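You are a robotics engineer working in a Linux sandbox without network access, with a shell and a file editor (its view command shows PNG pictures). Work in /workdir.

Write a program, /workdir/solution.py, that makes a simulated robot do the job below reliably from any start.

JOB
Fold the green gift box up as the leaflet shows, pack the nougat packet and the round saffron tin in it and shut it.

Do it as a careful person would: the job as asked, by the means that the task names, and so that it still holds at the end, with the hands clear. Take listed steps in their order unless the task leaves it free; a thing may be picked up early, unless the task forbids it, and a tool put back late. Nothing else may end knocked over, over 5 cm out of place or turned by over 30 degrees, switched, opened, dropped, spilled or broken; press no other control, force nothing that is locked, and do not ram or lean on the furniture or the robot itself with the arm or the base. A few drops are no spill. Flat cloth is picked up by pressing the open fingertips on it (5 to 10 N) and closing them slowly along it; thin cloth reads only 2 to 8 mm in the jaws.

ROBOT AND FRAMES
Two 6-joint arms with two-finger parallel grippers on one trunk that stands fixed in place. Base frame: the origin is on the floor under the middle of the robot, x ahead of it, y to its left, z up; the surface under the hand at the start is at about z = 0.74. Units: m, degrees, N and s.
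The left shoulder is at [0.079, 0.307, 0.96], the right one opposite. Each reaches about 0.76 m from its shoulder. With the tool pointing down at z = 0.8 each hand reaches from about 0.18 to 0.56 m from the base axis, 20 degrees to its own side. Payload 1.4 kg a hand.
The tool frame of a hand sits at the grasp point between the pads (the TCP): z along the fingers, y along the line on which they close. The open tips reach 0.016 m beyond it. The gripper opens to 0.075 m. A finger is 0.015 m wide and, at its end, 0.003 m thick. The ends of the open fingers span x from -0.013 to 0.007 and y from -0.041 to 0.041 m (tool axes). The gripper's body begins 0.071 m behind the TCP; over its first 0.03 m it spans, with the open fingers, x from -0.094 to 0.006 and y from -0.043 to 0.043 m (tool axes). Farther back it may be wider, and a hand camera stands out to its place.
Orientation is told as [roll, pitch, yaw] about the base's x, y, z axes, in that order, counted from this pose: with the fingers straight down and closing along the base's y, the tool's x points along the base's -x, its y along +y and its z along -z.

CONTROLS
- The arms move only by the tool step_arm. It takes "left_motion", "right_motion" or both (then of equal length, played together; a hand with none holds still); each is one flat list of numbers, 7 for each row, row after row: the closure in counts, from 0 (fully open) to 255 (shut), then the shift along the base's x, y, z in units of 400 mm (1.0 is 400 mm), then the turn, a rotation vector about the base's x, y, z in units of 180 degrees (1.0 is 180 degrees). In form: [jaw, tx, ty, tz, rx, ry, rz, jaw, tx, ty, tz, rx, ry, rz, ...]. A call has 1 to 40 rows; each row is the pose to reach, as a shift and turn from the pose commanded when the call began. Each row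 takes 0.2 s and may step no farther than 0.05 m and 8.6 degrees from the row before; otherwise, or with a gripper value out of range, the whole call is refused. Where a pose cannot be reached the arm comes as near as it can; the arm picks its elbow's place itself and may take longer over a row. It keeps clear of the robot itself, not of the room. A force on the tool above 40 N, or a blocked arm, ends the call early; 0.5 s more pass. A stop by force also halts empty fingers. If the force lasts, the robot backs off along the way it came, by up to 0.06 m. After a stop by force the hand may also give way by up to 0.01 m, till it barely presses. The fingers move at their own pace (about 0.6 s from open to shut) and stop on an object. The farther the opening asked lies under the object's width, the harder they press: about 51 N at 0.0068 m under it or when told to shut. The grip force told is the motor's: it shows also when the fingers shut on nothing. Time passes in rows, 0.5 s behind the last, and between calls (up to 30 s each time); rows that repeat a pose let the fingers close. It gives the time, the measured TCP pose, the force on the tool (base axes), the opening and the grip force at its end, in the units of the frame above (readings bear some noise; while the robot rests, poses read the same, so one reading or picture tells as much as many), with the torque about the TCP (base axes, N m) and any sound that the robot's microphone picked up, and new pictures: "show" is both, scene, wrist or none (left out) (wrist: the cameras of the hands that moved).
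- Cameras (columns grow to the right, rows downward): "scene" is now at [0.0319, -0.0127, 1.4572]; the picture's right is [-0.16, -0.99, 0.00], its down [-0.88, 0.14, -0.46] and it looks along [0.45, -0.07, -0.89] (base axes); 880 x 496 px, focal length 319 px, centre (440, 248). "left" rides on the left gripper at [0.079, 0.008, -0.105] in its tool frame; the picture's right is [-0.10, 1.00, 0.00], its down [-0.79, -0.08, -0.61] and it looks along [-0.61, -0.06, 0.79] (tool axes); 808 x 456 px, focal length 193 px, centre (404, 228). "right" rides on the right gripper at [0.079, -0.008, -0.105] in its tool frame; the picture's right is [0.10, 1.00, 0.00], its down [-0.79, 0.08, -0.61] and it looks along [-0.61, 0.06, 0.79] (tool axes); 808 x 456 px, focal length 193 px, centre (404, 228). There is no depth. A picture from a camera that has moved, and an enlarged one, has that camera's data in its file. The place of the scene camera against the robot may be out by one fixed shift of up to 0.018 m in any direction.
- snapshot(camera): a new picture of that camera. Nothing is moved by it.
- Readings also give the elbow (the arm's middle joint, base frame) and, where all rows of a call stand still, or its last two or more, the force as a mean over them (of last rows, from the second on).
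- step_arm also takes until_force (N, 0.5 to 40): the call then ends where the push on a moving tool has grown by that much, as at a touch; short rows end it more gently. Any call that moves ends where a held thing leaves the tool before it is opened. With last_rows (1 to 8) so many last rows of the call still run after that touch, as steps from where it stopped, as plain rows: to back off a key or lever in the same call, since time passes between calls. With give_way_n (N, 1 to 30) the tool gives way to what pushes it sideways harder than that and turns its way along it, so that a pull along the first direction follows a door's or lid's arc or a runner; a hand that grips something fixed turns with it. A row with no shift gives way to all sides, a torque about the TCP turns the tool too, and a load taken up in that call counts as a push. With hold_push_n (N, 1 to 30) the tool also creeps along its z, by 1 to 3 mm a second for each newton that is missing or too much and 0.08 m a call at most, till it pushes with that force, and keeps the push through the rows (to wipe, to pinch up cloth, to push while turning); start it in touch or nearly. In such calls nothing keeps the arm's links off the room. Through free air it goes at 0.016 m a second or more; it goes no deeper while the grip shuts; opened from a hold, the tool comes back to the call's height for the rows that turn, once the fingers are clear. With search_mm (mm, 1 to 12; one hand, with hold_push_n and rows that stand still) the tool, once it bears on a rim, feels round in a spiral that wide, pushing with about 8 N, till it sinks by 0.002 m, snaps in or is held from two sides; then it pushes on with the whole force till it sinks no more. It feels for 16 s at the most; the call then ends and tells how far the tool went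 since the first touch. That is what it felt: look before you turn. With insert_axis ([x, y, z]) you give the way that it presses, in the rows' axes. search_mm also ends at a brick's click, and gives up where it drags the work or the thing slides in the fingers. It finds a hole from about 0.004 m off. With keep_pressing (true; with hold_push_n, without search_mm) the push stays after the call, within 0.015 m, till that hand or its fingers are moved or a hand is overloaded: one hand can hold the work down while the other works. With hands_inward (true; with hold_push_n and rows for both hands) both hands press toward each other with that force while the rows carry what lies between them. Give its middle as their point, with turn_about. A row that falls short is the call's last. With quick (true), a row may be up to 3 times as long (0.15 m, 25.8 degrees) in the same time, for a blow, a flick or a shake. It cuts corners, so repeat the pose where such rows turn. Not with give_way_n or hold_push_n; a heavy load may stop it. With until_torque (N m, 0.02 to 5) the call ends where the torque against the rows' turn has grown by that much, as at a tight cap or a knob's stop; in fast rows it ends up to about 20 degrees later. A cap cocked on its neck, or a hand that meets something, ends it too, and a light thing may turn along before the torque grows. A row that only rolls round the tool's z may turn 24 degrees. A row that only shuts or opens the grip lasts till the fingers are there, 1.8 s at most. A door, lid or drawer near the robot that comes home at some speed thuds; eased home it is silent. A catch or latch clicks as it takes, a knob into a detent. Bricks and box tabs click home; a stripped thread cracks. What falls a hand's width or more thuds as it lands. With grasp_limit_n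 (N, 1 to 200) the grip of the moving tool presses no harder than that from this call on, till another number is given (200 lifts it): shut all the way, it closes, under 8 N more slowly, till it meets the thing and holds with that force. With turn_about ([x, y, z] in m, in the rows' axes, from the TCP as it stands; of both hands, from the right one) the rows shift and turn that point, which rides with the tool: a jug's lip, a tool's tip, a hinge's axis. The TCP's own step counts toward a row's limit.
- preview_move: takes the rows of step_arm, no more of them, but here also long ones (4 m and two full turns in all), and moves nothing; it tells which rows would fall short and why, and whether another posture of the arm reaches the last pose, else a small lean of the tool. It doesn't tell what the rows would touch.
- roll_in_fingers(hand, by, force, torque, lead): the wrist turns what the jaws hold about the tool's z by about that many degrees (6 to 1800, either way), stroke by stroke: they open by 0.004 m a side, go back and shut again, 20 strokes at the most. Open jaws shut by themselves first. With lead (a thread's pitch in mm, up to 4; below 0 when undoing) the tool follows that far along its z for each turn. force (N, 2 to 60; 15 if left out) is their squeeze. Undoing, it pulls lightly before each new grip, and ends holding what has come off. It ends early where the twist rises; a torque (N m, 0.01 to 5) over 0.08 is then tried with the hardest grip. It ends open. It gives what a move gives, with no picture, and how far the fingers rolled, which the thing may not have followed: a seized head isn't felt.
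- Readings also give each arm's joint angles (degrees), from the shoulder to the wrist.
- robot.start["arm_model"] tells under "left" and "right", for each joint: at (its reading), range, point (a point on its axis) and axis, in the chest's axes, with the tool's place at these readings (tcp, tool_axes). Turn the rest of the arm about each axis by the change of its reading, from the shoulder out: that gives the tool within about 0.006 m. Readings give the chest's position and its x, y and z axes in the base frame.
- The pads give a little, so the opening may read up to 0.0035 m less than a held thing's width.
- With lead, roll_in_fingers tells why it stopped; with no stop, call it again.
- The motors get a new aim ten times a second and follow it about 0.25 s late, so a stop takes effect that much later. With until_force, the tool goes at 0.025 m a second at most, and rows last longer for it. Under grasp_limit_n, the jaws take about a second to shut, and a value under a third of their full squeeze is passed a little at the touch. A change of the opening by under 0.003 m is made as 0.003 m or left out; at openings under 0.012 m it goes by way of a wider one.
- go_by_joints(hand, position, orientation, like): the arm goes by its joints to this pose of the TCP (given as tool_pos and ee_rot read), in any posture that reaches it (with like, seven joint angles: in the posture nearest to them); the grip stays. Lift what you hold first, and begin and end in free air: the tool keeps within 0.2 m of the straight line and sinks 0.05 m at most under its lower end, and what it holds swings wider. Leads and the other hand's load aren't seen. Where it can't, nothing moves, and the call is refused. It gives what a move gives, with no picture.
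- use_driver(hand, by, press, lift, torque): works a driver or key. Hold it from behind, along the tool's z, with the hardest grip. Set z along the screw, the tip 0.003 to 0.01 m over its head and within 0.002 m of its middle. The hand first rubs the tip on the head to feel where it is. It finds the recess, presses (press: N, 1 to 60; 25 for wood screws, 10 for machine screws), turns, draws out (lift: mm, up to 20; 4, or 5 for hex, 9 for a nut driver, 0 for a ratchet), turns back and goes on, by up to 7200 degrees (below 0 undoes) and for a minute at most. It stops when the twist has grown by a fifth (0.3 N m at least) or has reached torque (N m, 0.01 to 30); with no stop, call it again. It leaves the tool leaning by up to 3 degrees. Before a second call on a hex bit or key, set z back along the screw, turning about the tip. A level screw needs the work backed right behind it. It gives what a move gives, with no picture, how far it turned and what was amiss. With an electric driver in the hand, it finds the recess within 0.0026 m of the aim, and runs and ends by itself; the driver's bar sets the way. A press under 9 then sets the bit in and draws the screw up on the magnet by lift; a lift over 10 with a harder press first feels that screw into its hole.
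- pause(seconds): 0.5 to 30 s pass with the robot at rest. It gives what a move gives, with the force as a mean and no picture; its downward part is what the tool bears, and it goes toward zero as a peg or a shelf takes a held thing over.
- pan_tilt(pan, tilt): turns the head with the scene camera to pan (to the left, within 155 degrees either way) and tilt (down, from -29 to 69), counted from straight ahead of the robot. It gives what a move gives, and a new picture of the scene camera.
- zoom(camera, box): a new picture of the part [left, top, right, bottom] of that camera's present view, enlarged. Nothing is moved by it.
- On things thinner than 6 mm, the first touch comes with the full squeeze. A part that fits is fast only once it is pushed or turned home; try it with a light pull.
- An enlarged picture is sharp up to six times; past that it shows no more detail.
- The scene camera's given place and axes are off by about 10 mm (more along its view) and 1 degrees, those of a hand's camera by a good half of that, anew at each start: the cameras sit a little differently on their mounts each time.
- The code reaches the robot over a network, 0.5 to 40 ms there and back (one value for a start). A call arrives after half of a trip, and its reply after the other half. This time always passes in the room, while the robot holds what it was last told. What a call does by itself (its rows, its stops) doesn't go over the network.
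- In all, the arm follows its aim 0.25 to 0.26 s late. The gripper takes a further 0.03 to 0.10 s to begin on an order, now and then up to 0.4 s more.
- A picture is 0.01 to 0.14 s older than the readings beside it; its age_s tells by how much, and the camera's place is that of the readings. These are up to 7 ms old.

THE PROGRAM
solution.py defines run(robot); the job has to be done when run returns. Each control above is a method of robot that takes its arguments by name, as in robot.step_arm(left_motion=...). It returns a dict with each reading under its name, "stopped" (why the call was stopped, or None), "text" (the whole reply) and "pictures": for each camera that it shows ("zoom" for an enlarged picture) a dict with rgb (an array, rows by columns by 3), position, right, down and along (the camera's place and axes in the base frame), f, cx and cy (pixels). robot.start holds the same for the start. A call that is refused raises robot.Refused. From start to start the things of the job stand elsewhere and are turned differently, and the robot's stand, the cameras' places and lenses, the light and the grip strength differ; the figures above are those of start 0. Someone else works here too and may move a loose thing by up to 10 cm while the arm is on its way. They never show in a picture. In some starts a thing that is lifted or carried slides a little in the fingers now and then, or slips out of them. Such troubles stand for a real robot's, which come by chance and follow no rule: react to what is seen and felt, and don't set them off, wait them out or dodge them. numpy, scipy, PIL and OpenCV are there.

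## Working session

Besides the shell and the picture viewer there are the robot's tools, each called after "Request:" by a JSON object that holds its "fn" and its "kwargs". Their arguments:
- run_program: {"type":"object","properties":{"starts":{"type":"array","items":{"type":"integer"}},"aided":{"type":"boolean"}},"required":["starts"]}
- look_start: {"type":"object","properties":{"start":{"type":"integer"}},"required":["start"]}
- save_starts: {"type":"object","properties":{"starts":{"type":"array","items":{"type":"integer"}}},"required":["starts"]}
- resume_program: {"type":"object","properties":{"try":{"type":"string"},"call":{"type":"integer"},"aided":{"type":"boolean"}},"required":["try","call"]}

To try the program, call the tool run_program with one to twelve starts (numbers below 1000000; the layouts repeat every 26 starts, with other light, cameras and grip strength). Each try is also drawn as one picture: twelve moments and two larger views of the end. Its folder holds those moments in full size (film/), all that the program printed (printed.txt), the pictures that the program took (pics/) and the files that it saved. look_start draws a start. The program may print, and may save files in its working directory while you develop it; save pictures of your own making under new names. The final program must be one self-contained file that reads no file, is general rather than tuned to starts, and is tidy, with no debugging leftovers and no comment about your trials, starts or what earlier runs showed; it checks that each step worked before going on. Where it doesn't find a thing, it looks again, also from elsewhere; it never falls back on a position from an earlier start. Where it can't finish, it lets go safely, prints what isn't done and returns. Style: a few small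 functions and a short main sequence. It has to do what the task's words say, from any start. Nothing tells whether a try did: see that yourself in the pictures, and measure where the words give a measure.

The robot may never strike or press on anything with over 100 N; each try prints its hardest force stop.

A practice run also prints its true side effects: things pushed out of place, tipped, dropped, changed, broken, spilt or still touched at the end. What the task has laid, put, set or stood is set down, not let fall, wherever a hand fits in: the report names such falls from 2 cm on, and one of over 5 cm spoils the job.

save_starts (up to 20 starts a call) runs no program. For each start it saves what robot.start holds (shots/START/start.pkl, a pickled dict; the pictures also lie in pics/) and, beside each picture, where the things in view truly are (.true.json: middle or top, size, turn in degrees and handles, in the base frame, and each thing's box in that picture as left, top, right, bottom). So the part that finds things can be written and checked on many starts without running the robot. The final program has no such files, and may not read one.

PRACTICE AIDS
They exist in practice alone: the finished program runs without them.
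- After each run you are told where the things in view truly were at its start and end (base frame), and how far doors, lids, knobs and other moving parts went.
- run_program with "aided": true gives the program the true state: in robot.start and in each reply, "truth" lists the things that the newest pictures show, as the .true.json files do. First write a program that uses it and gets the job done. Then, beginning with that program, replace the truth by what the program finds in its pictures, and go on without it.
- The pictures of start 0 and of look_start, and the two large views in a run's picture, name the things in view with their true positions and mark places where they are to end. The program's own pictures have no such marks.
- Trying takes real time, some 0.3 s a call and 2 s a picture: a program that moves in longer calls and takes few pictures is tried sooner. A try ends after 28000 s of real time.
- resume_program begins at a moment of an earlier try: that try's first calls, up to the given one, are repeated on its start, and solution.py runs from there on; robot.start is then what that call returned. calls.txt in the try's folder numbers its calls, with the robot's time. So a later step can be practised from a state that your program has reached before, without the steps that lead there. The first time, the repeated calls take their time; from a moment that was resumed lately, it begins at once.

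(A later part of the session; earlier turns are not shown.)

```bash
cd /workdir; cat src/f_goods.py src/h_main.py
```

```text
NOUGAT, TIN = 'nougat packet', 'saffron tin'
THICK, WIDE = 17, 52
# Each thing's place across the box, toward the right, and the force of its grip.
ACROSS, SQUEEZE = {NOUGAT: -33, TIN: 28}, {NOUGAT: 4, TIN: 8}
# Places for the right hand, and the camera that looks for a thing meanwhile.
LOOKOUTS = (([260, -560, 960], 'scene'), ([340, -20, 1000], 'scene'), ([400, -260, 900], 'wrist'), ([340, 0, 960], 'wrist'))


def looks_of(name, yaw, foot):
    """A thing as it shows in the plane of its top at 1 mm a pixel, and a filter for the line printed round that top."""
    half = 56 if name == NOUGAT else 30 + int(np.abs(foot).max())
    grid = np.dstack(np.mgrid[-half:half + 1, -half:half + 1])
    if name == NOUGAT:
        off = (np.abs(grid @ rz(yaw)[:2, :2]) - [41.8, 22.3]).max(2)
        body = np.clip(4.2 - off, 0, 1) - np.exp(-off ** 2 / 3)
    else:
        # Glare may wash out the tin's lid, but not its near side.
        off, *lower = (np.linalg.norm(grid - t * foot, axis=2) - 21.3 for t in (0, 0.5, 1))
        body = (np.min([off, *lower], 0) < 3.7) - 0.45 * (off < 3.7)
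    line, flanks = np.exp(-off ** 2 / 0.6), np.exp(-(np.abs(off) - 2.4) ** 2 / 0.6)
    return np.float32(body), np.float32(flanks / flanks.sum() - line / line.sum())


def find(view, name, near, reach, tops):
    """How well the thing is seen within reach of a place, the middle of its top, and its yaw; the first height is the likeliest."""
    red, green, blue = np.moveaxis(view.rgb, 2, 0)
    shade = np.minimum(red, blue) / 255 if name == NOUGAT else (red - green) / (red + green + 30) * 2
    offsets, tries = np.dstack(np.mgrid[-reach[0]:reach[0] + 1, -reach[1]:reach[1] + 1, 0:1][..., 0]), []
    grain = np.float32(offsets.sum(2) % 2 * 0.06)  # This keeps plain ground from matching.
    for top in tops:
        grid, foot = offsets + [*near[:2], top], (view.place - near)[:2] * THICK / (view.place[2] - top + THICK)
        plan = sample(shade, view.project(grid))
        blob = (plan if name == NOUGAT else np.clip(plan, 0.16, 0.44) * 3) + grain
        for yaw in range(-90, 90, 2) if name == NOUGAT else [0]:
            body, line = looks_of(name, yaw, foot)
            scores = cv2.matchTemplate(blob, body, cv2.TM_CCOEFF_NORMED) + 2 * cv2.matchTemplate(plan, line, cv2.TM_CCORR)
            _, score, _, (column, row) = cv2.minMaxLoc(scores)
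            tries.append((score - 0.2 * (top != tops[0]), grid[row + len(body) // 2, column + len(body) // 2], yaw))
    return max(tries, key=lambda found: found[0])


def locate(rig, name):
    """The middle of a thing's top and its yaw, on the table or in the box."""
    middle = np.array([440, -160, TABLE])
    for place, camera in LOOKOUTS:
        rig.move({RIGHT: rig.in_room(RIGHT, place, rz(-(place[1] + 300) / 6) @ aim(0, 25), 75)}, swing=True)
        if camera == 'wrist':
            rig.move({RIGHT: rig.at(RIGHT)}, show='wrist')
        view = hand_view(rig, RIGHT)[0] if camera == 'wrist' else glance(rig, middle, 900)
        score, *found = find(view, name, middle, (315, 400), [TABLE + 22])
        SAW(rig, name, score, *found)  #D
        if score > 0.85:
            return found
    raise Failed('the %s is not to be seen' % name)


def clear_of_board(rig):
    """The least y of the box at which its right flap, and a finger beside it, keep off the board."""
    (nougat, yaw), (tin, _) = locate(rig, NOUGAT), locate(rig, TIN)
    x, y, _ = (np.mgrid[-65:66:5, -95:96:5, 0:1].reshape(3, -1).T @ rz(yaw).T + (nougat + tin) / 2).T
    return (y + np.interp(abs(x - 385), [30, 50, 85, 110], [241, 228, 228, 180])).max()


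def in_box(rig, place, low=(-56, -90), high=(56, 90)):
    spot = (rz(-rig.yaw) @ (place - rig.origin))[:2]
    return (spot > low).all() and (spot < high).all()


def grip_for(rig, name, top, yaw):
    """The pose in which to grip a thing, and the hand's pitch in it."""
    def take(pitch, turned):
        spot = top - rz(turned) @ [6 * (name == NOUGAT), 0, THICK - 4]
        return rig.in_room(RIGHT, spot, rz(-turned) @ aim(0, pitch), WIDE + 9 if in_box(rig, top) else 75)
    turns = [yaw, yaw - np.copysign(180, yaw)] if name == NOUGAT else [0, 40, -40, 80]
    choice = rig.choose(lambda c: {RIGHT: [take(*c), take(*c).but(by=[0, 0, 80])]}, list(product((28, 20, 36, 10, 2), turns)))
    return take(*choice), choice[0]


def pick(rig, name):
    """Grip a thing where the hand's camera has last seen it; gives the hand's pitch."""
    top, yaw = locate(rig, name)
    park(rig, RIGHT)
    for rise in (0, 0, 20, 40):
        above = grip_for(rig, name, top, yaw)[0].but(by=[0, 0, rise + (70 if in_box(rig, top) else 45)])
        rig.move({RIGHT: [above.but(by=[0, 0, max(0, 35 - rise)]), above]}, swing=True, hold=2, show='wrist')
        heights = TABLE + THICK + np.array([3] if in_box(rig, top) else [8, 0])
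        score, *found = find(hand_view(rig, RIGHT)[0], name, top, (170, 170), heights)
        SAW(rig, name, score, *found)  #D
        if score < 0.7:
            continue
        aimed, (top, yaw) = top, found
        take, pitch = grip_for(rig, name, top, yaw)
        if np.linalg.norm(top - aimed) < 14 and np.trace(take.axes.T @ above.axes) > 2.97:
            rig.move({RIGHT: [take.but(by=[0, 0, 25]), take]})
            rig.move({RIGHT: take.but(gap=WIDE - 4, grip=True)}, hold=8, grasp_limit_n=SQUEEZE[name])
            T(rig, RIGHT)  #D
            return pitch
    raise Failed('the hand has lost sight of the %s' % name)


def is_loaded(rig):
    return abs(rig.width(RIGHT) - WIDE) < 8


def pack_in(rig, name):
    """Carry a thing low to the box, and lay it on the floor against the back wall, clear of the tuck flap's way."""
    shift(rig, *MIDDLE, 12)
    rig.laid.discard(name)
    pitch, held = pick(rig, name), rig.at(RIGHT)
    put = held.but(p=[0, ACROSS[name], 7], axes=aim(0, max(pitch, 26)))
    path = [held.but(by=[0, 0, 35]), put.but(p=[-10, 165, 48]), put.but(p=[-10, 150, 85]), put.but(by=[-5, 0, 78])]
    path = path[3:] if abs(held.p[1]) < 90 and abs(held.p[0]) < 56 else path
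    try:
        for pose in path + [put.but(by=[-2, 0, 25]), put.but(by=[11, 0, 12]), put.but(by=[15, 0, 0], force=[0, 0, -1.5])]:
            if not is_loaded(rig):
                raise Failed('the hand does not hold the ' + name)
            rig.move({RIGHT: pose}, step=14)
            T(rig, RIGHT)  #D
        rig.laid.add(name)
    finally:
        if is_loaded(rig) and name not in rig.laid:
            rig.move({RIGHT: [rig.at(RIGHT).but(p=[*rig.at(RIGHT).p[:2], 90]), held.but(p=[*held.p[:2], 90]), held]})
        let_go(rig, RIGHT, WIDE + 8, 60)
        T(rig, RIGHT)  #D


def is_packed(rig, name):
    return name in rig.laid and in_box(rig, locate(rig, name)[0], (-3 if name == NOUGAT else -15, -44), (32, 44))


def prepare(rig):
    """Find the blank, draw it where both hands reach it and its flaps lie clear, and calibrate the arms on it."""
    find_blank(rig)
    calibrate(rig, 3)
    rig.berth = min(410, rig.origin[0] + 108), np.clip(clear_of_board(rig), 130, 200)
    LOG('berth', I(rig.berth))  #D
    park(rig, RIGHT)
    slide(rig, *rig.berth, 1.5, 8)
    calibrate(rig, 13)
    rig.ready = True


def is_ready(rig):
    return rig.ready


def until(rig, done, step, *args):
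    """Repeat a step till, with the hands withdrawn, its check passes."""
    for _ in range(TRIES):
        try:
            step(rig, *args)
        except Failed as trouble:
            print('Interrupted:', trouble)
            LOG('TROUBLE', str(trouble)[:110], ['%s:%d' % (f.name, f.lineno) for f in traceback.extract_tb(trouble.__traceback__)][1:-1])  #D
        withdraw(rig)
        if done(rig, *args):
            return
        LOG('RETRY', step.__name__, *args)  #D
    raise Failed('a step failed %d times' % TRIES)


# Each step: its name, its check, its action and what they apply to.
STEPS = [
    ('find the blank', is_ready, prepare),
    ('bend the front wall', is_bent, bend_wall, 'front'),
    ('stand the front wall up', is_upright, crease_wall, 'front'),
    ('bend the back wall', is_bent, bend_wall, 'back'),
    ('stand the back wall up', is_upright, crease_wall, 'back'),
    ('fold the left ears in', ears_are_in, fold_ears, LEFT),
    ('fold the right ears in', ears_are_in, fold_ears, RIGHT),
    ('roll and lock the right wall', has_clicked, make_side, RIGHT),
    ('roll and lock the left wall', has_clicked, make_side, LEFT),
    ('pack the nougat packet', is_packed, pack_in, NOUGAT),
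    ('pack the saffron tin', is_packed, pack_in, TIN),
    ('shut the lid', is_shut, shut_lid),
]


def run(robot):
    rig = Rig(robot)
    for index, (_, *step) in enumerate(STEPS):
        try:
            until(rig, *step)
        except (Failed, robot.Refused) as trouble:
            print('Stopped: %s. Not done: %s.' % (trouble, ', '.join(name for name, *_ in STEPS[index:])))
            return
    print('The box is folded, packed and shut.')
```

```bash
cd /workdir; cat src/a_arm.py src/b_card.py
```

```text
import contextlib
import re
from itertools import islice, product

import cv2
import numpy as np
from scipy.ndimage import map_coordinates
from scipy.optimize import least_squares

# Lengths are in mm. The box frame has its origin under the middle of the box's floor, x toward
# the lid, y to the left and z up. Hand poses are written for the left hand and mirrored for the right.
LEFT, RIGHT = 1, -1
NAME = {LEFT: 'left', RIGHT: 'right'}
TABLE = 740.0
TRIES = 6
FELL_SHORT = re.compile(r'(\w+) hand out of reach.*row (\d+):.*short by (?!0\.0 m).*')
STIFFNESS = np.array([80, 80, 80, 10, 10, 10]) * 1000.0
EASY_POSTURE = np.radians([0, 30, 80, 30, 90, 0])
# Spheres (x, y, z, radius) that wrap the hand, in tool axes.
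HAND_SPHERES = np.array([[0, 30, 0, 15], [0, -30, 0, 15], [-75, 28, -72, 25], [-75, -28, -72, 25], [-20, 28, -72, 25],
                         [-20, -28, -72, 25], [-44, 0, -135, 42], [30, 0, -130, 25], [95, 0, -115, 36]])


class Failed(Exception):
    """A step did not work."""


def turn(vector):
    return cv2.Rodrigues(np.asarray(vector, float))[0]


def turn_vector(matrix):
    return cv2.Rodrigues(matrix)[0].ravel()


def rx(deg): return turn([np.radians(deg), 0, 0])
def ry(deg): return turn([0, np.radians(deg), 0])
def rz(deg): return turn([0, 0, np.radians(deg)])
def sin(deg): return np.sin(np.radians(deg))
def cos(deg): return np.cos(np.radians(deg))


def aim(lean=0, pitch=0, yaw=0):
    """Tool axes: the hand leans outward and toward the robot; at yaw 90 the jaws close along x."""
    return rx(-lean) @ ry(-pitch) @ rz(-yaw) @ np.diag([-1.0, 1, -1])


class Pose:
    """A fingertip's place, the tool's axes, the opening, which tip (1, -1, 0 for midway) and the force and torque to exert."""

    def __init__(self, p, axes, gap=0, tip=0, force=(0, 0, 0), grip=False, torque=(0, 0, 0)):
        self.p, self.axes, self.gap, self.tip = np.array(p, float), axes, gap, tip
        self.force, self.grip, self.torque = np.array(force, float), grip, np.array(torque, float)

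    def but(self, by=0, **changes):
        return Pose(**{**vars(self), 'p': self.p + by, **changes})

    def slack(self):
        return self.but(force=(0, 0, 0), torque=(0, 0, 0))

    def back(self, distance):
        return self.slack().but(by=-distance * self.axes[:, 2])

    def turned(self, matrix, about):
        return self.but(p=about + matrix @ (self.p - about), axes=matrix @ self.axes)

    def toward(self, other, t):
        def mix(a, b): return a + t * (b - a)
        axes = turn(t * turn_vector(other.axes @ self.axes.T)) @ self.axes
        return Pose(mix(self.p, other.p), axes, mix(self.gap, other.gap), mix(self.tip, other.tip),
                    mix(self.force, other.force), other.grip, mix(self.torque, other.torque))

    def rows_to(self, other, step):
        angle = np.degrees(np.linalg.norm(turn_vector(other.axes @ self.axes.T)))
        return max(np.linalg.norm(other.p - self.p) / step, angle / min(6, step / 2 + 1),
                   np.linalg.norm(other.force - self.force) / 2.5, abs(other.gap - self.gap) / 15)

    def offset(self):
        return np.array([1.5, self.tip * (self.gap / 2 + 1), 16])

    def jaw(self):
        return 255 if self.grip else int(round(255 * (1 - np.clip(self.gap, 0, 75) / 75)))


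class Arm:
    """Kinematics of one arm, and the joint angles that it was last sent to."""

    def __init__(self, start, side):
        model, used = start['arm_model'][NAME[side]], [0, 1, 3, 4, 5, 6]
        chest = np.array(start['chest position'])
        self.side, self.name = side, NAME[side]
        self.at, self.limits = np.radians(model['at'])[used], np.radians(model['range'])[used]
        self.points = (np.array(model['point'])[used] + chest) * 1000
        self.axes = np.array([a / np.linalg.norm(a) for a in np.array(model['axis'])[used]])
        self.tcp, self.tool = (np.array(model['tcp']) + chest) * 1000, turn(turn_vector(np.array(model['tool_axes']).T))
        self.error, self.mount = np.zeros(6), np.zeros(6)
        self.sent, self.wanted, self.lead, self.pose = self.read(start), self.read(start), np.zeros(6), None
        self.target, self.astray = np.r_[self.sent, 0], False

    def read(self, reply):
        return np.radians(np.delete(reply[self.name + '_joint angles'], 2))

    def forward(self, q):
        """TCP, tool axes, Jacobian and a point on each joint's axis."""
        rot, shift, axes, points = np.eye(3), np.zeros(3), [], []
        for axis, point, angle in zip(self.axes, self.points, q - self.at):
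            axes.append(rot @ axis)
            points.append(rot @ point + shift)
            rot = rot @ turn(axis * angle)
            shift = points[-1] - rot @ point
        tcp, axes, points = rot @ self.tcp + shift, np.array(axes), np.array(points)
        return tcp, rot @ self.tool, np.vstack([np.cross(axes, tcp - points).T, axes.T]), points

    def inverse(self, tcp, axes, q):
        """Joint readings that truly put the tool there, or None."""
        weight = np.array([1, 1, 1, 200, 200, 200])
        for q in (q, EASY_POSTURE):
            for _ in range(40):
                p, rot, jac, _ = self.forward(q + self.error)
                miss, jac = np.r_[tcp - p, turn_vector(axes @ rot.T)] * weight, jac * weight[:, None]
                if np.linalg.norm(miss) < 0.05:
                    return q
                step = np.linalg.solve(jac.T @ jac + 30 * np.eye(6), jac.T @ miss)
                q = np.clip(q + step * min(1, 0.4 / np.abs(step).max()), *self.limits.T)
        return None

    def lag(self, q):
        """How far each joint trails its command; the shoulder's friction grows with the arm's reach."""
        joints = self.forward(q)[3]
        elbow, wrist = (joints[[2, 4]] - joints[1])[:, :2] @ (joints[4] - joints[1])[:2] / np.linalg.norm((joints[4] - joints[1])[:2])
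        return np.radians([0.3, 0.35 + abs(0.00105 * elbow + 0.00175 * wrist), 0.75, 0.8, 0.88, 0.75])

    def rows_between(self, q0, q1):
        (p0, r0), (p1, r1) = self.forward(q0)[:2], self.forward(q1)[:2]
        return int(max(np.linalg.norm(p1 - p0) / 45, np.linalg.norm(turn_vector(r1 @ r0.T)) / np.radians(7.8))) + 1

    def spheres(self, q):
        tcp, rot, _, j = self.forward(q)
        links = [j[4], j[3], (2 * j[3] + j[2]) / 3, (j[3] + 2 * j[2]) / 3, j[2]]
        return np.vstack([tcp + HAND_SPHERES[:, :3] @ rot.T, links]), np.r_[HAND_SPHERES[:, 3], 50, 59, 50, 50, 60]


class Rig:
    """Moves both arms through poses given in the box frame, allowing for their soft, sticky joints."""

    def __init__(self, robot):
        self.robot, self.reply = robot, robot.start
        self.arms = {side: Arm(robot.start, side) for side in NAME}
        self.origin, self.yaw, self.folds = np.array([370, 130, TABLE]), 0.0, {(0, 'floor'): 0}
        self.scene, self.view, self.berth = None, None, None
        self.ready, self.clicks, self.laid = False, 0, set()

    def frame(self, side):
        return rz(self.yaw) @ np.diag([1.0, side, 1])

    def expect(self, side=0, **angles):
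        """Note the angles at which creases should now stand; side 0 is for those in the middle."""
        self.folds.update({(side, panel.replace('_', ' ')): angle for panel, angle in angles.items()})

    def in_room(self, side, place, axes, gap=0):
        """The pose for a place in the base frame."""
        return Pose(self.frame(side).T @ (place - self.origin), rz(-side * self.yaw) @ axes, gap)

    def tool(self, side, pose):
        frame = self.frame(side)
        return self.origin + frame @ (pose.p - pose.axes @ pose.offset()), frame @ pose.axes @ np.diag([1.0, side, 1])

    def pose_of(self, side, q, like):
        tcp, rot = self.arms[side].forward(q + self.arms[side].error)[:2]
        axes = self.frame(side).T @ rot @ np.diag([1.0, side, 1])
        return like.but(p=self.frame(side).T @ (tcp - self.origin) + axes @ like.offset(), axes=axes)

    def tip(self, side):
        """Where the fingertip is by the readings."""
        arm = self.arms[side]
        return self.pose_of(side, arm.read(self.reply), arm.pose).p

    def at(self, side):
        return self.arms[side].pose

    def set_box(self, origin, yaw):
        self.origin, self.yaw = np.array(origin, float), yaw
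        for side, arm in self.arms.items():
            arm.pose = arm.pose and self.pose_of(side, arm.wanted, arm.pose)

    def solve(self, side, pose, q):
        q = self.arms[side].inverse(*self.tool(side, pose), q)
        if q is None:
            raise Failed('the %s hand cannot reach %s' % (NAME[side], pose.p.round()))
        return q

    def plan(self, paths, step, swing):
        """Joint angles and poses, row by row, for hands that keep in step; with swing, the first pose is reached by the joints."""
        rows = {side: [(self.arms[side].wanted, self.at(side))] for side in paths}
        for index, goals in enumerate(zip(*paths.values())):
            legs = [(side, goal, *rows[side][-1]) for side, goal in zip(paths, goals)]
            if swing and index == 0:
                changes = [self.solve(side, goal, q) - q for side, goal, q, _ in legs]
                count = int(np.degrees(np.abs(changes).max()) / 4) + 1
                for (side, goal, q, _), change in zip(legs, changes):
                    rows[side] += [(q + change * (i + 1) / count, goal) for i in range(count)]
                continue
            count = int(max(last.rows_to(goal, step) for _, goal, _, last in legs)) + 1
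            for side, goal, q, last in legs:
                for i in range(count):
                    between = last.toward(goal, (i + 1) / count)
                    q = self.solve(side, between, q)
                    rows[side].append((q, between))
        return {side: plan[1:] for side, plan in rows.items()}

    def targets(self, side, rows):
        """Joint targets that lead the wanted ones by the friction's lag and by the force to exert."""
        arm, out = self.arms[side], []
        for q, pose in rows:
            arm.lead = np.clip(arm.lead + (q - arm.wanted) / np.radians(0.15), -1, 1)
            arm.wanted, arm.pose = q, pose
            load = np.r_[self.frame(side) @ pose.force, side * self.frame(side) @ pose.torque]
            push = arm.forward(q + arm.error)[2].T @ load / STIFFNESS
            target = np.clip(q + arm.lag(q) * arm.lead + push, arm.limits[:, 0] + 0.005, arm.limits[:, 1] - 0.005)
            arm.target = np.r_[target, pose.jaw()]
            out.append(arm.target)
        return out

    def rows_for(self, targets):
        """The rows of one call toward the targets, and after each row: how many targets are met and the joint angles sent."""
        sent = [{side: arm.sent for side, arm in self.arms.items()}]
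        starts = {side: self.arms[side].forward(sent[0][side])[:2] for side in targets[0]}
        motions, met = {side: [] for side in starts}, [0]
        while met[-1] < len(targets) and len(met) <= 40:
            row, now = targets[met[-1]], dict(sent[-1])
            parts = max(self.arms[side].rows_between(now[side], target[:6]) for side, target in row.items())
            for side, target in row.items():
                now[side] = now[side] + (target[:6] - now[side]) / parts
                (p0, r0), (p, r) = starts[side], self.arms[side].forward(now[side])[:2]
                motions[side] += np.r_[target[6], (p - p0) / 400, turn_vector(r @ r0.T) / np.pi].tolist()
            met.append(met[-1] + (parts == 1))
            sent.append(now)
        return {NAME[side] + '_motion': motion for side, motion in motions.items()}, met, sent

    def send(self, targets, options):
        """One call with the first of the targets (rows of {side: joints and jaw}); gives those that remain."""
        motions, met, sent = self.rows_for(targets)
        try:
            self.reply = self.robot.step_arm(**motions, **options)
        except self.robot.Refused as refusal:
            self.abandon(refusal)
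        self.clicks += self.reply['text'].count('click')
        stopped, short = self.reply['stopped'], FELL_SHORT.search(self.reply['text'])
        for side, arm in self.arms.items():
            arm.sent = arm.read(self.reply) if stopped else sent[int(short[2]) if short else -1][side]
            arm.astray |= bool(short) and not stopped and arm.name == short[1]
        if stopped and 'left the tool' in stopped:
            still = {side: arm.target for side, arm in self.arms.items()}
            return [{**still, **row} for row in targets[met[int(re.search(r'row (\d+)', stopped)[1]) - 1]:]]
        if stopped or short:
            self.abandon(stopped or short[0])
        return targets[met[-1]:]

    def abandon(self, why):
        """Give a move up, and count on from where the arms are."""
        for side, arm in self.arms.items():
            arm.wanted, arm.lead = arm.read(self.reply), np.zeros(6)
            arm.pose = self.pose_of(side, arm.wanted, arm.pose.slack())
        raise Failed('a move ended early: %s' % why)

    def move(self, paths, step=12, swing=False, hold=1, **options):
        """Run one hand or both ({side: pose or poses}) along straight lines, step mm a row."""
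        plans = self.plan({side: p if isinstance(p, list) else [p] for side, p in paths.items()}, step, swing)
        targets = [dict(zip(plans, row)) for row in zip(*[self.targets(side, plan) for side, plan in plans.items()])]
        targets += targets[-1:] * hold
        while targets:
            targets = self.send(targets, options)

    def restart(self, side):
        """After a move fell short, command the arm to where it is, so that later moves count from a known pose."""
        arm, now = self.arms[side], self.reply
        with contextlib.suppress(self.robot.Refused):
            self.reply = self.robot.go_by_joints(hand=arm.name, position=now[arm.name + '_tool_pos'],
                                                 orientation=now[arm.name + '_ee_rot'], like=now[arm.name + '_joint angles'])
            arm.sent, arm.astray = arm.read(now), False

    def width(self, side):
        return self.reply[NAME[side] + '_grip_width'] * 1000

    def room(self, paths):
        """Least slack (mm or degrees) along the paths: to joint limits, the trunk and the other arm."""
        slack, spheres = [], {s: [a.spheres(a.wanted)] for s, a in self.arms.items()}
        for side, poses in paths.items():
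            arm, q, spheres[side] = self.arms[side], EASY_POSTURE, []
            for pose in poses:
                q = arm.inverse(*self.tool(side, pose), q)
                if q is None:
                    return -99
                slack.append(3 * np.degrees(np.abs(arm.limits - q[:, None]).min()))
                centres, radii = arm.spheres(q)
                spheres[side].append((centres, radii))
                slack.append((np.linalg.norm(np.maximum(centres[:, [0, 2]] - [160, 875], 0), axis=1) - radii).min())
        slack += [(np.linalg.norm(a[:, None] - b, axis=2) - ra[:, None] - rb).min()
                  for a, ra in spheres[LEFT] for b, rb in spheres[RIGHT]]
        return min(slack)

    def choose(self, paths_for, choices, enough=20):
        """The first of the choices whose paths leave enough room, else the roomiest."""
        rooms = []
        for choice in choices:
            rooms.append(self.room(paths_for(choice)))
            if rooms[-1] >= enough:
                break
        return choices[int(np.argmax(rooms))]


# The left half of the flat blank. Each panel: parent, a point on its crease, the turn that folds it, outline.
PANELS = {
    'floor': (None, (56.5, 0), ry, [(-56.5, 0), (-56.5, 93), (56.5, 93), (56.5, 0)]),
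    'front': ('floor', (-56.5, 0), ry, [(-105.5, 0), (-106.5, 4.5), (-110, 9), (-116, 11), (-116, 91.5), (-56.5, 91.5), (-56.5, 0)]),
    'back': ('floor', (56.5, 0), lambda a: ry(-a), [(56.5, 0), (56.5, 91.5), (116, 91.5), (116, 0)]),
    'lid': ('back', (116, 0), lambda a: ry(-a), [(116, 0), (116, 83.5), (226.5, 83.5), (226.5, 0)]),
    'tuck': ('lid', (226.5, 0), lambda a: ry(-a), [(226.5, 0), (226.5, 78), (259, 78), (267, 76.4), (274, 71.5), (279, 64.5), (280.5, 56.5), (280.5, 0)]),
    'front ear': ('front', (0, 90), rx, [(-114.5, 90), (-112, 118), (-99, 144), (-62, 144), (-58.8, 141), (-58.8, 90)]),
    'back ear': ('back', (0, 90), rx, [(58.8, 90), (58.8, 141), (62, 144), (99, 144), (112, 118), (114.5, 90)]),
    'outer': ('floor', (0, 93), rx, [(-58, 93), (-58.3, 152), (58.3, 152), (58, 93)]),
    'top': ('outer', (0, 152), rx, [(-58.3, 152), (-54.5, 159), (54.5, 159), (58.3, 152)]),
    'inner': ('top', (0, 159), rx, [(-54.3, 159), (-51, 218.5), (51, 218.5), (54.3, 159)]),
    'wing': ('lid', (0, 82), rx, [(119, 82), (121.8, 93.6), (128.7, 105), (138.7, 115.3), (151.5, 124.7), (166, 133.1), (203.3, 133.1), (220.3, 82)]),
}


def placed(panel, angles):
    """The turn and shift that take a panel from the flat blank to its place, with its creases at these angles."""
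    if panel is None:
        return np.eye(3), np.zeros(3)
    parent, crease, fold, _ = PANELS[panel]
    (rot, shift), own, crease = placed(parent, angles), fold(angles.get(panel, 0)), np.array([*crease, 1.5])
    return rot @ own, shift + rot @ (crease - own @ crease)


def on(panel, angles, x, y, z=1.5):
    rot, shift = placed(panel, angles)
    return shift + rot @ [x, y, z]


def finger_points():
    """Points on the edges of the shut fingers, in tool axes from between their tips."""
    d = np.arange(0, 69, 1.5)
    wide = np.interp(d, [0, 10, 30, 45, 55, 68], [-5.5, -14.5, -36.5, -51.5, -65.5, -95])
    thick = np.interp(d, [0, 25, 68], [2, 7, 28])
    return np.vstack([np.c_[5.5 + t * (wide - 5.5), sign * (thick + t * (2.5 - thick)), -d]
                      for t in np.linspace(0, 1, 9) for sign in (1, -1)])


FINGER = finger_points()


def behind(panel, angles, x, y, axes, face=-1):
    """Shut fingers with their tips at (x, y) of a panel, just touching its outer (-1) or inner (1) face."""
    rot, shift = placed(panel, angles)
    points = FINGER @ axes.T @ rot + [x, y, 0]
    outline = np.float32(PANELS[panel][3])
    over = [cv2.pointPolygonTest(outline, (float(p[0]), abs(float(p[1]))), False) >= 0 for p in points]
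    depth = 1.5 + (-face * points[over, 2]).max()
    return Pose(shift + rot @ [x, y, 1.5 + face * depth], axes)
```

```bash
cd /workdir; cat src/c_see.py src/d_find.py; cat mk.sh b.sh dev/r.sh dev/h.py dev/x1.py
```

```text
SHARED = ('front', 'back', 'lid', 'tuck')
CREASES = [(0, p) for p in SHARED] + [(s, p) for s in NAME for p in PANELS if p not in SHARED + ('floor',)]
RIMS = {panel: np.vstack([np.linspace(a, b, int(np.hypot(*np.subtract(b, a)) / 5) + 1, endpoint=False)
                          for a, b in zip(corners, corners[1:] + corners[:1])]) for panel, (*_, corners) in PANELS.items()}
# Pale lines that show how a panel stands: its cut edges, or the front of the frame printed on the lid.
LINES = {**RIMS, 'lid': np.linspace((217, 0), (217, 65), 40)}


def half(folds, side):
    return {panel: angle for (s, panel), angle in folds.items() if s in (0, side)}


class View:
    """A picture, how much each pixel is like the card, the table or a pale line on the card, and the camera."""

    def __init__(self, picture, camera=None):
        self.rgb = cv2.GaussianBlur(picture['rgb'].astype(np.float32), (0, 0), 0.8)
        red, green = self.rgb[..., 0], self.rgb[..., 1]
        hue = (green - red) / (green + red + 12)
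        self.green = np.clip((hue - 0.02) / 0.1, 0, 1)
        self.bare = np.float32((hue < -0.04) | (hue < 0.04) & (red > 150))
        self.pale = cv2.morphologyEx(np.clip(-hue, -0.2, 0.05), cv2.MORPH_TOPHAT, np.ones((9, 9)))
        self.f, self.centre = picture['f'], np.array([picture['cx'], picture['cy']]) - 0.5
        axes = turn(turn_vector(np.array([picture[k] for k in ('right', 'down', 'along')]).T))
        self.place, self.axes = camera or (np.array(picture['position']) * 1000, axes)

    def project(self, points):
        local = (points - self.place) @ self.axes
        return self.centre + self.f * local[..., :2] / np.maximum(local[..., 2:], 10)

    def at_height(self, pixels, z):
        rays = np.insert((pixels - self.centre) / self.f, 2, 1, axis=-1) @ self.axes.T
        return self.place + rays * (z - self.place[2]) / rays[..., 2:]

    def pixels(self, origin, yaw, folds, side, panel, points, depth=None):
        """Where points of a panel show: at a depth in the card, else on its near face."""
        frame, (rot, shift) = rz(yaw) @ np.diag([1.0, side, 1]), placed(panel, half(folds, side))
        rot, shift = frame @ rot, origin + frame @ shift
        depth = depth or 3 * ((self.place - shift) @ rot[:, 2] > 1.5)
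        return self.project(shift + points @ rot[:, :2].T + depth * rot[:, 2])

    def rims(self, origin, yaw, folds):
        return [self.pixels(origin, yaw, folds, side, panel, rim) for side in NAME for panel, rim in RIMS.items()]

    def shape(self, rims, shrink=1):
        mask = np.zeros(np.array(self.green.shape) // shrink, np.float32)
        for rim in rims:
            cv2.fillPoly(mask, [np.int32(rim * 16 / shrink)], 1, shift=4)
        return mask


def sample(image, pixels):
    return map_coordinates(image, [pixels[..., 1], pixels[..., 0]], order=1)


def match_edges(view, rims, reach):
    """For the rim points on the card's outline: their indices, outward normals and the way to the edge in the picture."""
    points, mask = np.vstack(rims), view.shape(rims)
    normals = np.vstack([np.roll(rim, 1, 0) - np.roll(rim, -1, 0) for rim in rims])[:, ::-1] * [1, -1]
    normals /= np.linalg.norm(normals, axis=1, keepdims=True) + 1e-9
    covered = sample(mask, points[:, None] + np.array([-7, -3, 3, 7])[:, None] * normals[:, None]) @ [1, 1, -1, -1]
    index = np.flatnonzero(np.abs(covered) > 1.8)
    normals, steps = normals[index] * np.sign(covered[index, None]), np.arange(-reach - 4.5, reach + 4.6, 0.5)
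    lines = points[index, None] + steps[:, None] * normals[:, None]
    green, bare, steps = sample(view.green, lines), sample(view.bare, lines), steps[9:-9]
    score = (green[:, 7:-11] - green[:, 11:-7]) * green[:, 3:-15] * bare[:, 18:]
    best = (score * np.exp(-0.5 * (steps / reach) ** 2)).argmax(1)
    found = score[np.arange(len(best)), best] > 0.25
    return index[found], normals[found], steps[best[found]]


def fit_edges(view, rims_for, spread, reaches):
    """The small changes, of about this spread, that lay rims_for(changes) on the picture, and how many points agree."""
    x = np.zeros(len(spread))
    for reach in reaches:
        rims = rims_for(x * spread)
        index, normals, way = match_edges(view, rims, reach)
        slopes = np.array([((np.vstack(rims_for((x + d) * spread)) - np.vstack(rims))[index] * normals).sum(1) / 1e-3
                           for d in 1e-3 * np.eye(len(x))]).T
        step = np.zeros(len(x))
        for scale in np.geomspace(reach, 0.5 + reach / 8, 6):
            weighted = slopes.T / (scale ** 2 + (way - slopes @ step) ** 2) / 4
            step = np.linalg.solve(weighted @ slopes + np.eye(len(x)), weighted @ way - x)
        x += step
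    return x * spread, int((np.abs(way - slopes @ step) < 1.2).sum())


def search_box(view, origin, yaw, folds):
    """The place and turn at which the card's shape best covers the green of the picture."""
    seen = cv2.resize(view.green - view.bare, None, fx=0.25, fy=0.25, interpolation=cv2.INTER_AREA)
    for turns in (range(-40, 41, 8), range(-6, 7, 2)):
        tries = []
        for change in turns:
            shape = view.shape(view.rims(origin, yaw + change, folds), 4)
            template = (2 * shape - cv2.dilate(shape, np.ones((7, 7))))
            scores = cv2.matchTemplate(np.pad(seen, 50), template, cv2.TM_CCORR)
            tries.append(cv2.minMaxLoc(scores)[1::2] + (change,))
        _, spot, change = max(tries)
        origin, yaw = view.at_height(view.project(origin) + 4 * (np.array(spot) - 50), TABLE), yaw + change
    return origin, yaw


def fit_box(view, origin, yaw, folds):
    """How many points agree, and the place and turn of the box with about these folds."""
    def state(x):
        return origin + [*x[:2], 0], yaw + x[2], {**folds, **{c: folds[c] + d for c, d in zip(loose, x[3:])}}
    locked = folds.get((LEFT, 'outer')) == 90
    loose = [c for c in CREASES if c in folds and (not locked or c[1] in ('lid', 'tuck', 'wing'))]
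    x, count = fit_edges(view, lambda x: view.rims(*state(x)), np.r_[10, 10, 4, [6] * len(loose)], (24, 16, 10, 6, 4, 2))
    return count, *state(x)[:2]


def fit_camera(view, origin, yaw):
    """Correct the view's camera by the flat blank; gives how many points agree."""
    place, axes = view.place, view.axes

    def rims_for(x):
        view.place, view.axes = place + x[:3], turn(x[3:]) @ axes
        return view.rims(origin, yaw, {})
    x, count = fit_edges(view, rims_for, np.r_[[15] * 3, [0.06] * 3], (36, 28, 20, 12, 8, 5, 3, 2))
    rims_for(x)
    return count


# Hand poses (fingertip, then lean, pitch and yaw) from which a hand's camera sees the flat blank.
VIEWS = [(-60, 60, 130, 10, 0, 0), (0, 90, 130, 25, 5, 80), (-30, 30, 130, 20, 20, 40), (0, 0, 110, 50, -10, -30),
         (-20, 20, 110, 50, 30, -30), (-40, 160, 110, 65, 25, -20), (-100, 160, 110, 0, 20, -30), (-40, 80, 70, -10, 10, -30),
         (80, 180, 90, -10, 30, 90), (-20, 40, 70, 20, 30, 120), (40, 100, 110, 40, 25, 110), (60, 120, 90, 40, -10, 90),
         (30, 90, 70, 30, -5, 70)]
PARK = {LEFT: [350, 400, 930], RIGHT: [350, -160, 930]}


def park(rig, *sides):
    rig.move({s: rig.in_room(s, PARK[s], aim(20, 10, 20), rig.at(s).gap if rig.at(s) else 0) for s in sides}, swing=True)
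    for side in sides:
        if rig.arms[side].astray:
            rig.restart(side)


def glance(rig, place, width):
    """An enlarged picture of the scene camera."""
    middle, size = rig.scene.project(place), rig.scene.f * width / np.array([1660, 2945])
    reply = rig.robot.zoom(camera='scene', box=[int(v) for v in (*(middle - size), *(middle + size))])
    return View(reply['pictures']['zoom'], (rig.scene.place, rig.scene.axes))


def starts_for(rig, view):
    return (rig.origin, rig.yaw), search_box(view, rig.origin, rig.yaw, rig.folds)


def sees_box(rig, view):
    """Measure where the box is, if this view shows it."""
    count, origin, yaw = max((fit_box(view, *start, rig.folds) for start in starts_for(rig, view)), key=lambda fit: fit[0])
    LOOKED(rig, view, count, origin, yaw, rig.folds)  #D
    if count >= 50:
        rig.view = view
        rig.set_box(origin, yaw)
    return count >= 50


def look(rig):
    if not any(sees_box(rig, glance(rig, rig.origin + [75, 0, 0], width)) for width in (780, 1200)):
        raise Failed('the box is not to be seen')


def measure(rig, side, **ranges):
    """Note the angles of these creases that best explain the last look, and give the first."""
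    def score(angles):
        rig.expect(side, **dict(zip(ranges, angles)))
        box = rig.origin, rig.yaw, rig.folds
        lines = [view.pixels(*box, s, panel, LINES[panel], 1) for s in ([side] if side else NAME) for panel in panels]
        return (view.shape(view.rims(*box)) * seen).sum() + 300 * sample(view.pale, np.vstack(lines)).sum()
    view, seen, panels = rig.view, rig.view.green - rig.view.bare, [name.replace('_', ' ') for name in ranges]
    best = max(product(*ranges.values()), key=score)
    rig.expect(side, **dict(zip(ranges, best)))
    LOG('  measured', side, dict(zip(ranges, best)), [LAST.get((side, p)) for p in panels])  #D
    return best[0]


def camera_on_blank(rig, view):
    """How many points agree, and the camera's place and axes in the frame of the flat blank."""
    fits, given = [], (view.place, view.axes)
    for origin, yaw in starts_for(rig, view):
        view.place, view.axes = given
        fits.append((fit_camera(view, origin, yaw), rz(-yaw) @ (view.place - origin), rz(-yaw) @ view.axes))
    return max(fits, key=lambda fit: fit[0])


def hand_view(rig, side):
    """The newest picture of a hand's camera, placed by the known errors, and that camera's nominal mount."""
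    arm = rig.arms[side]
    view, q = View(rig.reply['pictures'][arm.name]), arm.read(rig.reply)
    tcp, rot = arm.forward(q)[:2]
    shift, tilt = rot.T @ (view.place - tcp), rot.T @ view.axes
    tcp, rot = arm.forward(q + arm.error)[:2]
    view.place, view.axes = tcp + rot @ (shift + arm.mount[:3]), rot @ turn(arm.mount[3:]) @ tilt
    return view, shift, tilt


def shoot(rig, side, where):
    """The joint readings, the camera's nominal mount and its true place over the blank, or None."""
    pose = Pose(where[:3], aim(*where[3:]))
    if rig.room({side: [pose]}) < 8:
        return None
    rig.move({side: pose}, swing=True, hold=2, show='wrist')
    view, shift, tilt = hand_view(rig, side)
    count, place, axes = camera_on_blank(rig, view)
    return (side, rig.arms[side].read(rig.reply), shift, tilt, place, axes) if count > 110 else None


def fit_arms(rig, shots):
    """Find the errors of the joints and camera mounts, and the blank's true place, that explain the shots."""
    spread = np.r_[20, 20, 1.5, np.tile(np.r_[[0.045] * 6, [5] * 3, [0.01] * 3], 2)]

    def unpack(x):
        x = x * spread
        return rig.origin + [*x[:2], 0], rig.yaw + x[2], {LEFT: x[3:15], RIGHT: x[15:]}

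    def misses(x):
        (origin, yaw, errors), out = unpack(x), [x]
        for side, q, shift, tilt, place, axes in shots:
            tcp, rot = rig.arms[side].forward(q + errors[side][:6])[:2]
            out += [tcp + rot @ (shift + errors[side][6:9]) - origin - rz(yaw) @ place,
                    230 * turn_vector(rot @ turn(errors[side][9:]) @ tilt @ (rz(yaw) @ axes).T)]
        return np.concatenate(out)
    fit = least_squares(misses, np.zeros(len(spread)), loss='soft_l1', f_scale=2)
    origin, yaw, errors = unpack(fit.x)
    for side, arm in rig.arms.items():
        arm.error, arm.mount = np.split(errors[side], 2)
        LOG('cal', NAME[side], np.degrees(arm.error), errors[side][6:9], np.degrees(errors[side][9:]))  #D
    LOG('res', np.sqrt((fit.fun[27:].reshape(-1, 6) ** 2).mean(0)), np.abs(fit.fun[27:]).max().round(1), len(shots))  #D
    pickle.dump(shots, open('shots%d.pkl' % len(shots), 'wb'))  #D
    rig.set_box(origin, yaw)


def calibrate(rig, count):
    """Learn the arms' errors and the scene camera's place from the flat blank, which must lie still meanwhile."""
    look(rig)
    for _ in range(3):
        before, shots = rig.origin, {}
        for side in NAME:
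            shots[side] = list(islice(filter(None, (shoot(rig, side, where) for where in VIEWS)), count))
            park(rig, side)
        look(rig)
        if np.linalg.norm(rig.origin - before) < 2 and min(map(len, shots.values())) >= count / 2:
            break
    else:
        raise Failed('the hands cannot get a steady view of the blank')
    _, place, axes = camera_on_blank(rig, rig.view)
    fit_arms(rig, shots[LEFT] + shots[RIGHT])
    rig.scene.place, rig.scene.axes = rig.origin + rz(rig.yaw) @ place, rz(rig.yaw) @ axes


def find_blank(rig):
    park(rig, LEFT, RIGHT)
    for pan in (0, 25, -25):
        rig.scene = View(rig.robot.pan_tilt(pan=pan, tilt=62)['pictures']['scene'])
        if sees_box(rig, rig.scene):
            return
    raise Failed('the blank is not to be seen')
#!/bin/bash
cd /workdir; cat src/a_arm.py src/b_card.py src/c_see.py src/d_find.py src/e_fold.py src/f_goods.py src/g_lid.py src/h_main.py | grep -v '  #D$' | python3 -c "import sys,re; sys.stdout.write(re.sub(r'\n{4,}', '\n\n\n', sys.stdin.read()))" > solution.py; python3 -m py_compile solution.py; python3 -m pyflakes solution.py 2>/dev/null; wc solution.py
#!/bin/bash
cd /workdir; cat src/a_arm.py src/b_card.py src/c_see.py src/d_find.py dev/h.py src/e_fold.py src/f_goods.py src/g_lid.py src/h_main.py dev/x1.py > solution.py; python3 -m py_compile solution.py
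#!/bin/bash
# r.sh FIRST LAST [run stage]: choose the stages that solution.py runs
cd /workdir
if [ -z "$3" ]; then R="stages(robot, ALL[$1:$2])"; else R="stages(robot, ALL[$1:$2], ('$3', '$4'))"; grep -H "^== $4 " runs/$3/log.txt; fi
sed -i "\$s/.*/    $R/" dev/x1.py && ./b.sh


# ---- development harness
import pickle, os, sys, traceback, time
np.set_printoptions(precision=1, suppress=True, linewidth=220)
OUT = []; TRUE = {}; LAST = {}; DRY = False
def LOG(*a):
    if not DRY: open('log.txt', 'a').write(' '.join(map(str, a)) + '\n')
class Count:
    def __init__(s, r): s.r = r; s.n = 0; s.start = r.start; s.Refused = getattr(r, 'Refused', KeyError); s.last = None
    def __getattr__(s, k):
        def f(**a):
            s.n += 1; s.last = r = getattr(s.r, k)(**a)
            ex = [l for l in r['text'].split('\n') if not l.startswith(('clock', 'left_', 'right_', 'chest', 'head', 'left joints', 'right joints', 'stops so far'))]
            for n in ('left', 'right'):
                if k == 'step_arm' and np.linalg.norm(r[n + '_ft_force']) > 33: LOG('  force', s.n, n, I(r[n + '_ft_force']))
            if ex and k in ('step_arm', 'pause'): LOG('  !%d' % s.n, str(ex)[:160])
            return r
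        return f
def I(v): return '(' + ','.join('%d' % round(x) for x in v) + ')'
def key(name):
    w = name.split()[3:]; s = {'left': 1, 'right': -1}.get(w[0], 0); w = ' '.join(w[1:] if s else w)
    return s, {'front wall': 'front', 'back wall': 'back', 'tuck flap': 'tuck', 'outer wall': 'outer', 'wall top': 'top', 'inner wall': 'inner', 'lid wing': 'wing'}.get(w, w)
def short(k): return {1: 'L', -1: 'R', 0: ''}[k[0]] + {'front': 'FW', 'back': 'BW', 'lid': 'LID', 'tuck': 'TK', 'front ear': 'fe', 'back ear': 'be', 'outer': 'ow', 'top': 'tp', 'inner': 'iw', 'wing': 'wg'}[k[1]]
def news(A, origin, yaw, folds={}):
    o = []; r = A.robot.last
    for t in r.get('truth') or []:
        TRUE[t['name']] = t
        if t['name'] == 'green gift box':
            d = np.array(t['centre']) * 1000 - origin - [0, 0, 1]; dy = t['yaw'] + 90 - yaw
            if np.abs(d).max() > 1.6 or abs(dy) > 1 or t['tilt']: o.append('box%s%.0f' % (I(d), dy) + (' tilt %s' % t['tilt'] if t['tilt'] else ''))
        elif 'now' in t and t['name'].startswith('green'):
            k = key(t['name']); bad = k in folds and abs(folds[k] - t['now']) > 6
            if abs(t['now'] - LAST.get(k, 0)) > (0.7 if k[1] == 'lid' and t['now'] > 75 else 2.5) or bad: LAST[k] = t['now']; o.append(short(k) + '=%.0f' % t['now'] + ('[%.0f]' % folds[k] if bad else ''))
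    return ' '.join(sorted(o))
def tips(A): return ' '.join('%s%s w%.0f F%.0f' % (NAME[s][0], I(A.tip(s) - A.at(s).p), A.width(s), np.linalg.norm(A.reply[NAME[s] + '_ft_force'])) for s in NAME if A.at(s) and abs(A.at(s).p[1]) < 245)
def T(A, cam=None, tag=''):
    if DRY: return
    o = ''
    if PEEK and 'truth' in A.robot.start: A.robot.snapshot(camera=NAME.get(cam, 'scene')); o = news(A, A.origin, A.yaw)
    f = sys._getframe(1); LOG('T%d' % A.robot.n, f.f_code.co_name, tag, o, '|', tips(A))
PEEK = True
def LOOKED(A, view, count, origin, yaw, folds):
    f = sys._getframe(4 if sys._getframe(2).f_code.co_name == '<genexpr>' else 2)
    LOG('L%d' % A.robot.n, f.f_code.co_name, 'n%d' % count, 'moved%s%.0f' % (I((origin - A.origin)[:2]), yaw - A.yaw), news(A, origin, yaw, folds), '|', tips(A))
    p = next(iter(A.robot.last['pictures'].values()))
    pickle.dump(dict(pic={**p, 'rgb': cv2.imencode('.png', p['rgb'])[1]}, cam=(view.place, view.axes), before=(A.origin, A.yaw, dict(A.folds)), after=(origin, yaw, folds), truth=A.robot.last.get('truth'), where=f.f_code.co_name), open('look%03d.pkl' % A.robot.n, 'wb'))
def SAW(A, name, score, top, yaw):
    r = A.robot.last; t = [t for t in r.get('truth') or [] if name in t['name']]; b = TRUE.get('green gift box'); news(A, A.origin, A.yaw)
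    LOG('S%d' % A.robot.n, name[:3], '%.2f' % score, I(top), yaw, *(['true-seen', I(np.array([*t[0]['centre'][:2], t[0]['foot_top_z'][1]]) * 1000 - top), t[0]['yaw'], t[0]['tilt']] if t else []))
    p = next(iter(r['pictures'].values()))
def pack(o):
    if type(o).__name__ in ('Arm', 'Pose', 'View'): return ('@', type(o).__name__, pack({k: v for k, v in vars(o).items() if k not in ('rgb', 'green', 'bare', 'pale')}))
    if isinstance(o, dict): return {k: pack(v) for k, v in o.items()}
    return o
def unpack(o):
    if isinstance(o, tuple) and len(o) == 3 and isinstance(o[0], str) and o[0] == '@':
        x = object.__new__(globals()[o[1]]); vars(x).update(unpack(o[2])); return x
    if isinstance(o, dict): return {k: unpack(v) for k, v in o.items()}
    return o
def stages(robot, todo, resume=None):
    if resume:
        if '*' in resume[0]:
            import glob
            def off(r):
                n = pickle.load(open(r, 'rb'))['n']; l = [l.split() for l in open(os.path.dirname(r) + '/calls.txt')]
                return min([abs(float(w[1]) - robot.start['clock']) for w in l if w and w[0] == str(n)] or [1e9])
            resume = min(glob.glob('/workdir/runs/%s/%s.pkl' % resume), key=off).split('/')[-2], resume[1]; LOG('resumed', resume)
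        d = unpack(pickle.load(open('/workdir/runs/%s/%s.pkl' % resume, 'rb')))
        A = object.__new__(Rig); A.robot = Count(robot); A.reply = robot.start; A.robot.n = d.pop('n'); vars(A).update(d); look(A)
    else: A = Rig(Count(robot))
    if DRY: A.origin = np.array(robot.BOX)
    t0 = time.time()
    for f in todo:
        try: f(A)
        except Failed as e:
            m = 'FAILED %s: %s %s' % (f.__name__, str(e)[:110], ['%s:%d' % (f.name, f.lineno) for f in traceback.extract_tb(e.__traceback__)][1:-1])
            if DRY: print(m, file=sys.stderr); park(A, LEFT, RIGHT); continue
            print(m); LOG(m); return
        if not DRY: pickle.dump(pack({**{k: v for k, v in vars(A).items() if k not in ('robot', 'reply', 'view')}, 'n': A.robot.n}), open(f.__name__ + '.pkl', 'wb'))
        LOG('==', f.__name__, A.robot.n, '%.0fs' % (time.time() - t0))
    print('done')
def st(name, *a):
    def f(A): until(A, *a)
    f.__name__ = name; return f
ALL = [st('prepare', is_ready, prepare), st('bendf', is_bent, bend_wall, 'front'), st('front', is_upright, crease_wall, 'front'), st('bendb', is_bent, bend_wall, 'back'),
       st('back', is_upright, crease_wall, 'back'), st('earsl', ears_are_in, fold_ears, LEFT), st('earsr', ears_are_in, fold_ears, RIGHT),
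       st('right', has_clicked, make_side, RIGHT), st('left', has_clicked, make_side, LEFT), st('nougat', is_packed, pack_in, NOUGAT),
       st('tin', is_packed, pack_in, TIN), st('shut', is_shut, shut_lid)]
def run(robot):
    if DRY: return stages(robot, ALL)
    stages(robot, ALL[0:99])
```

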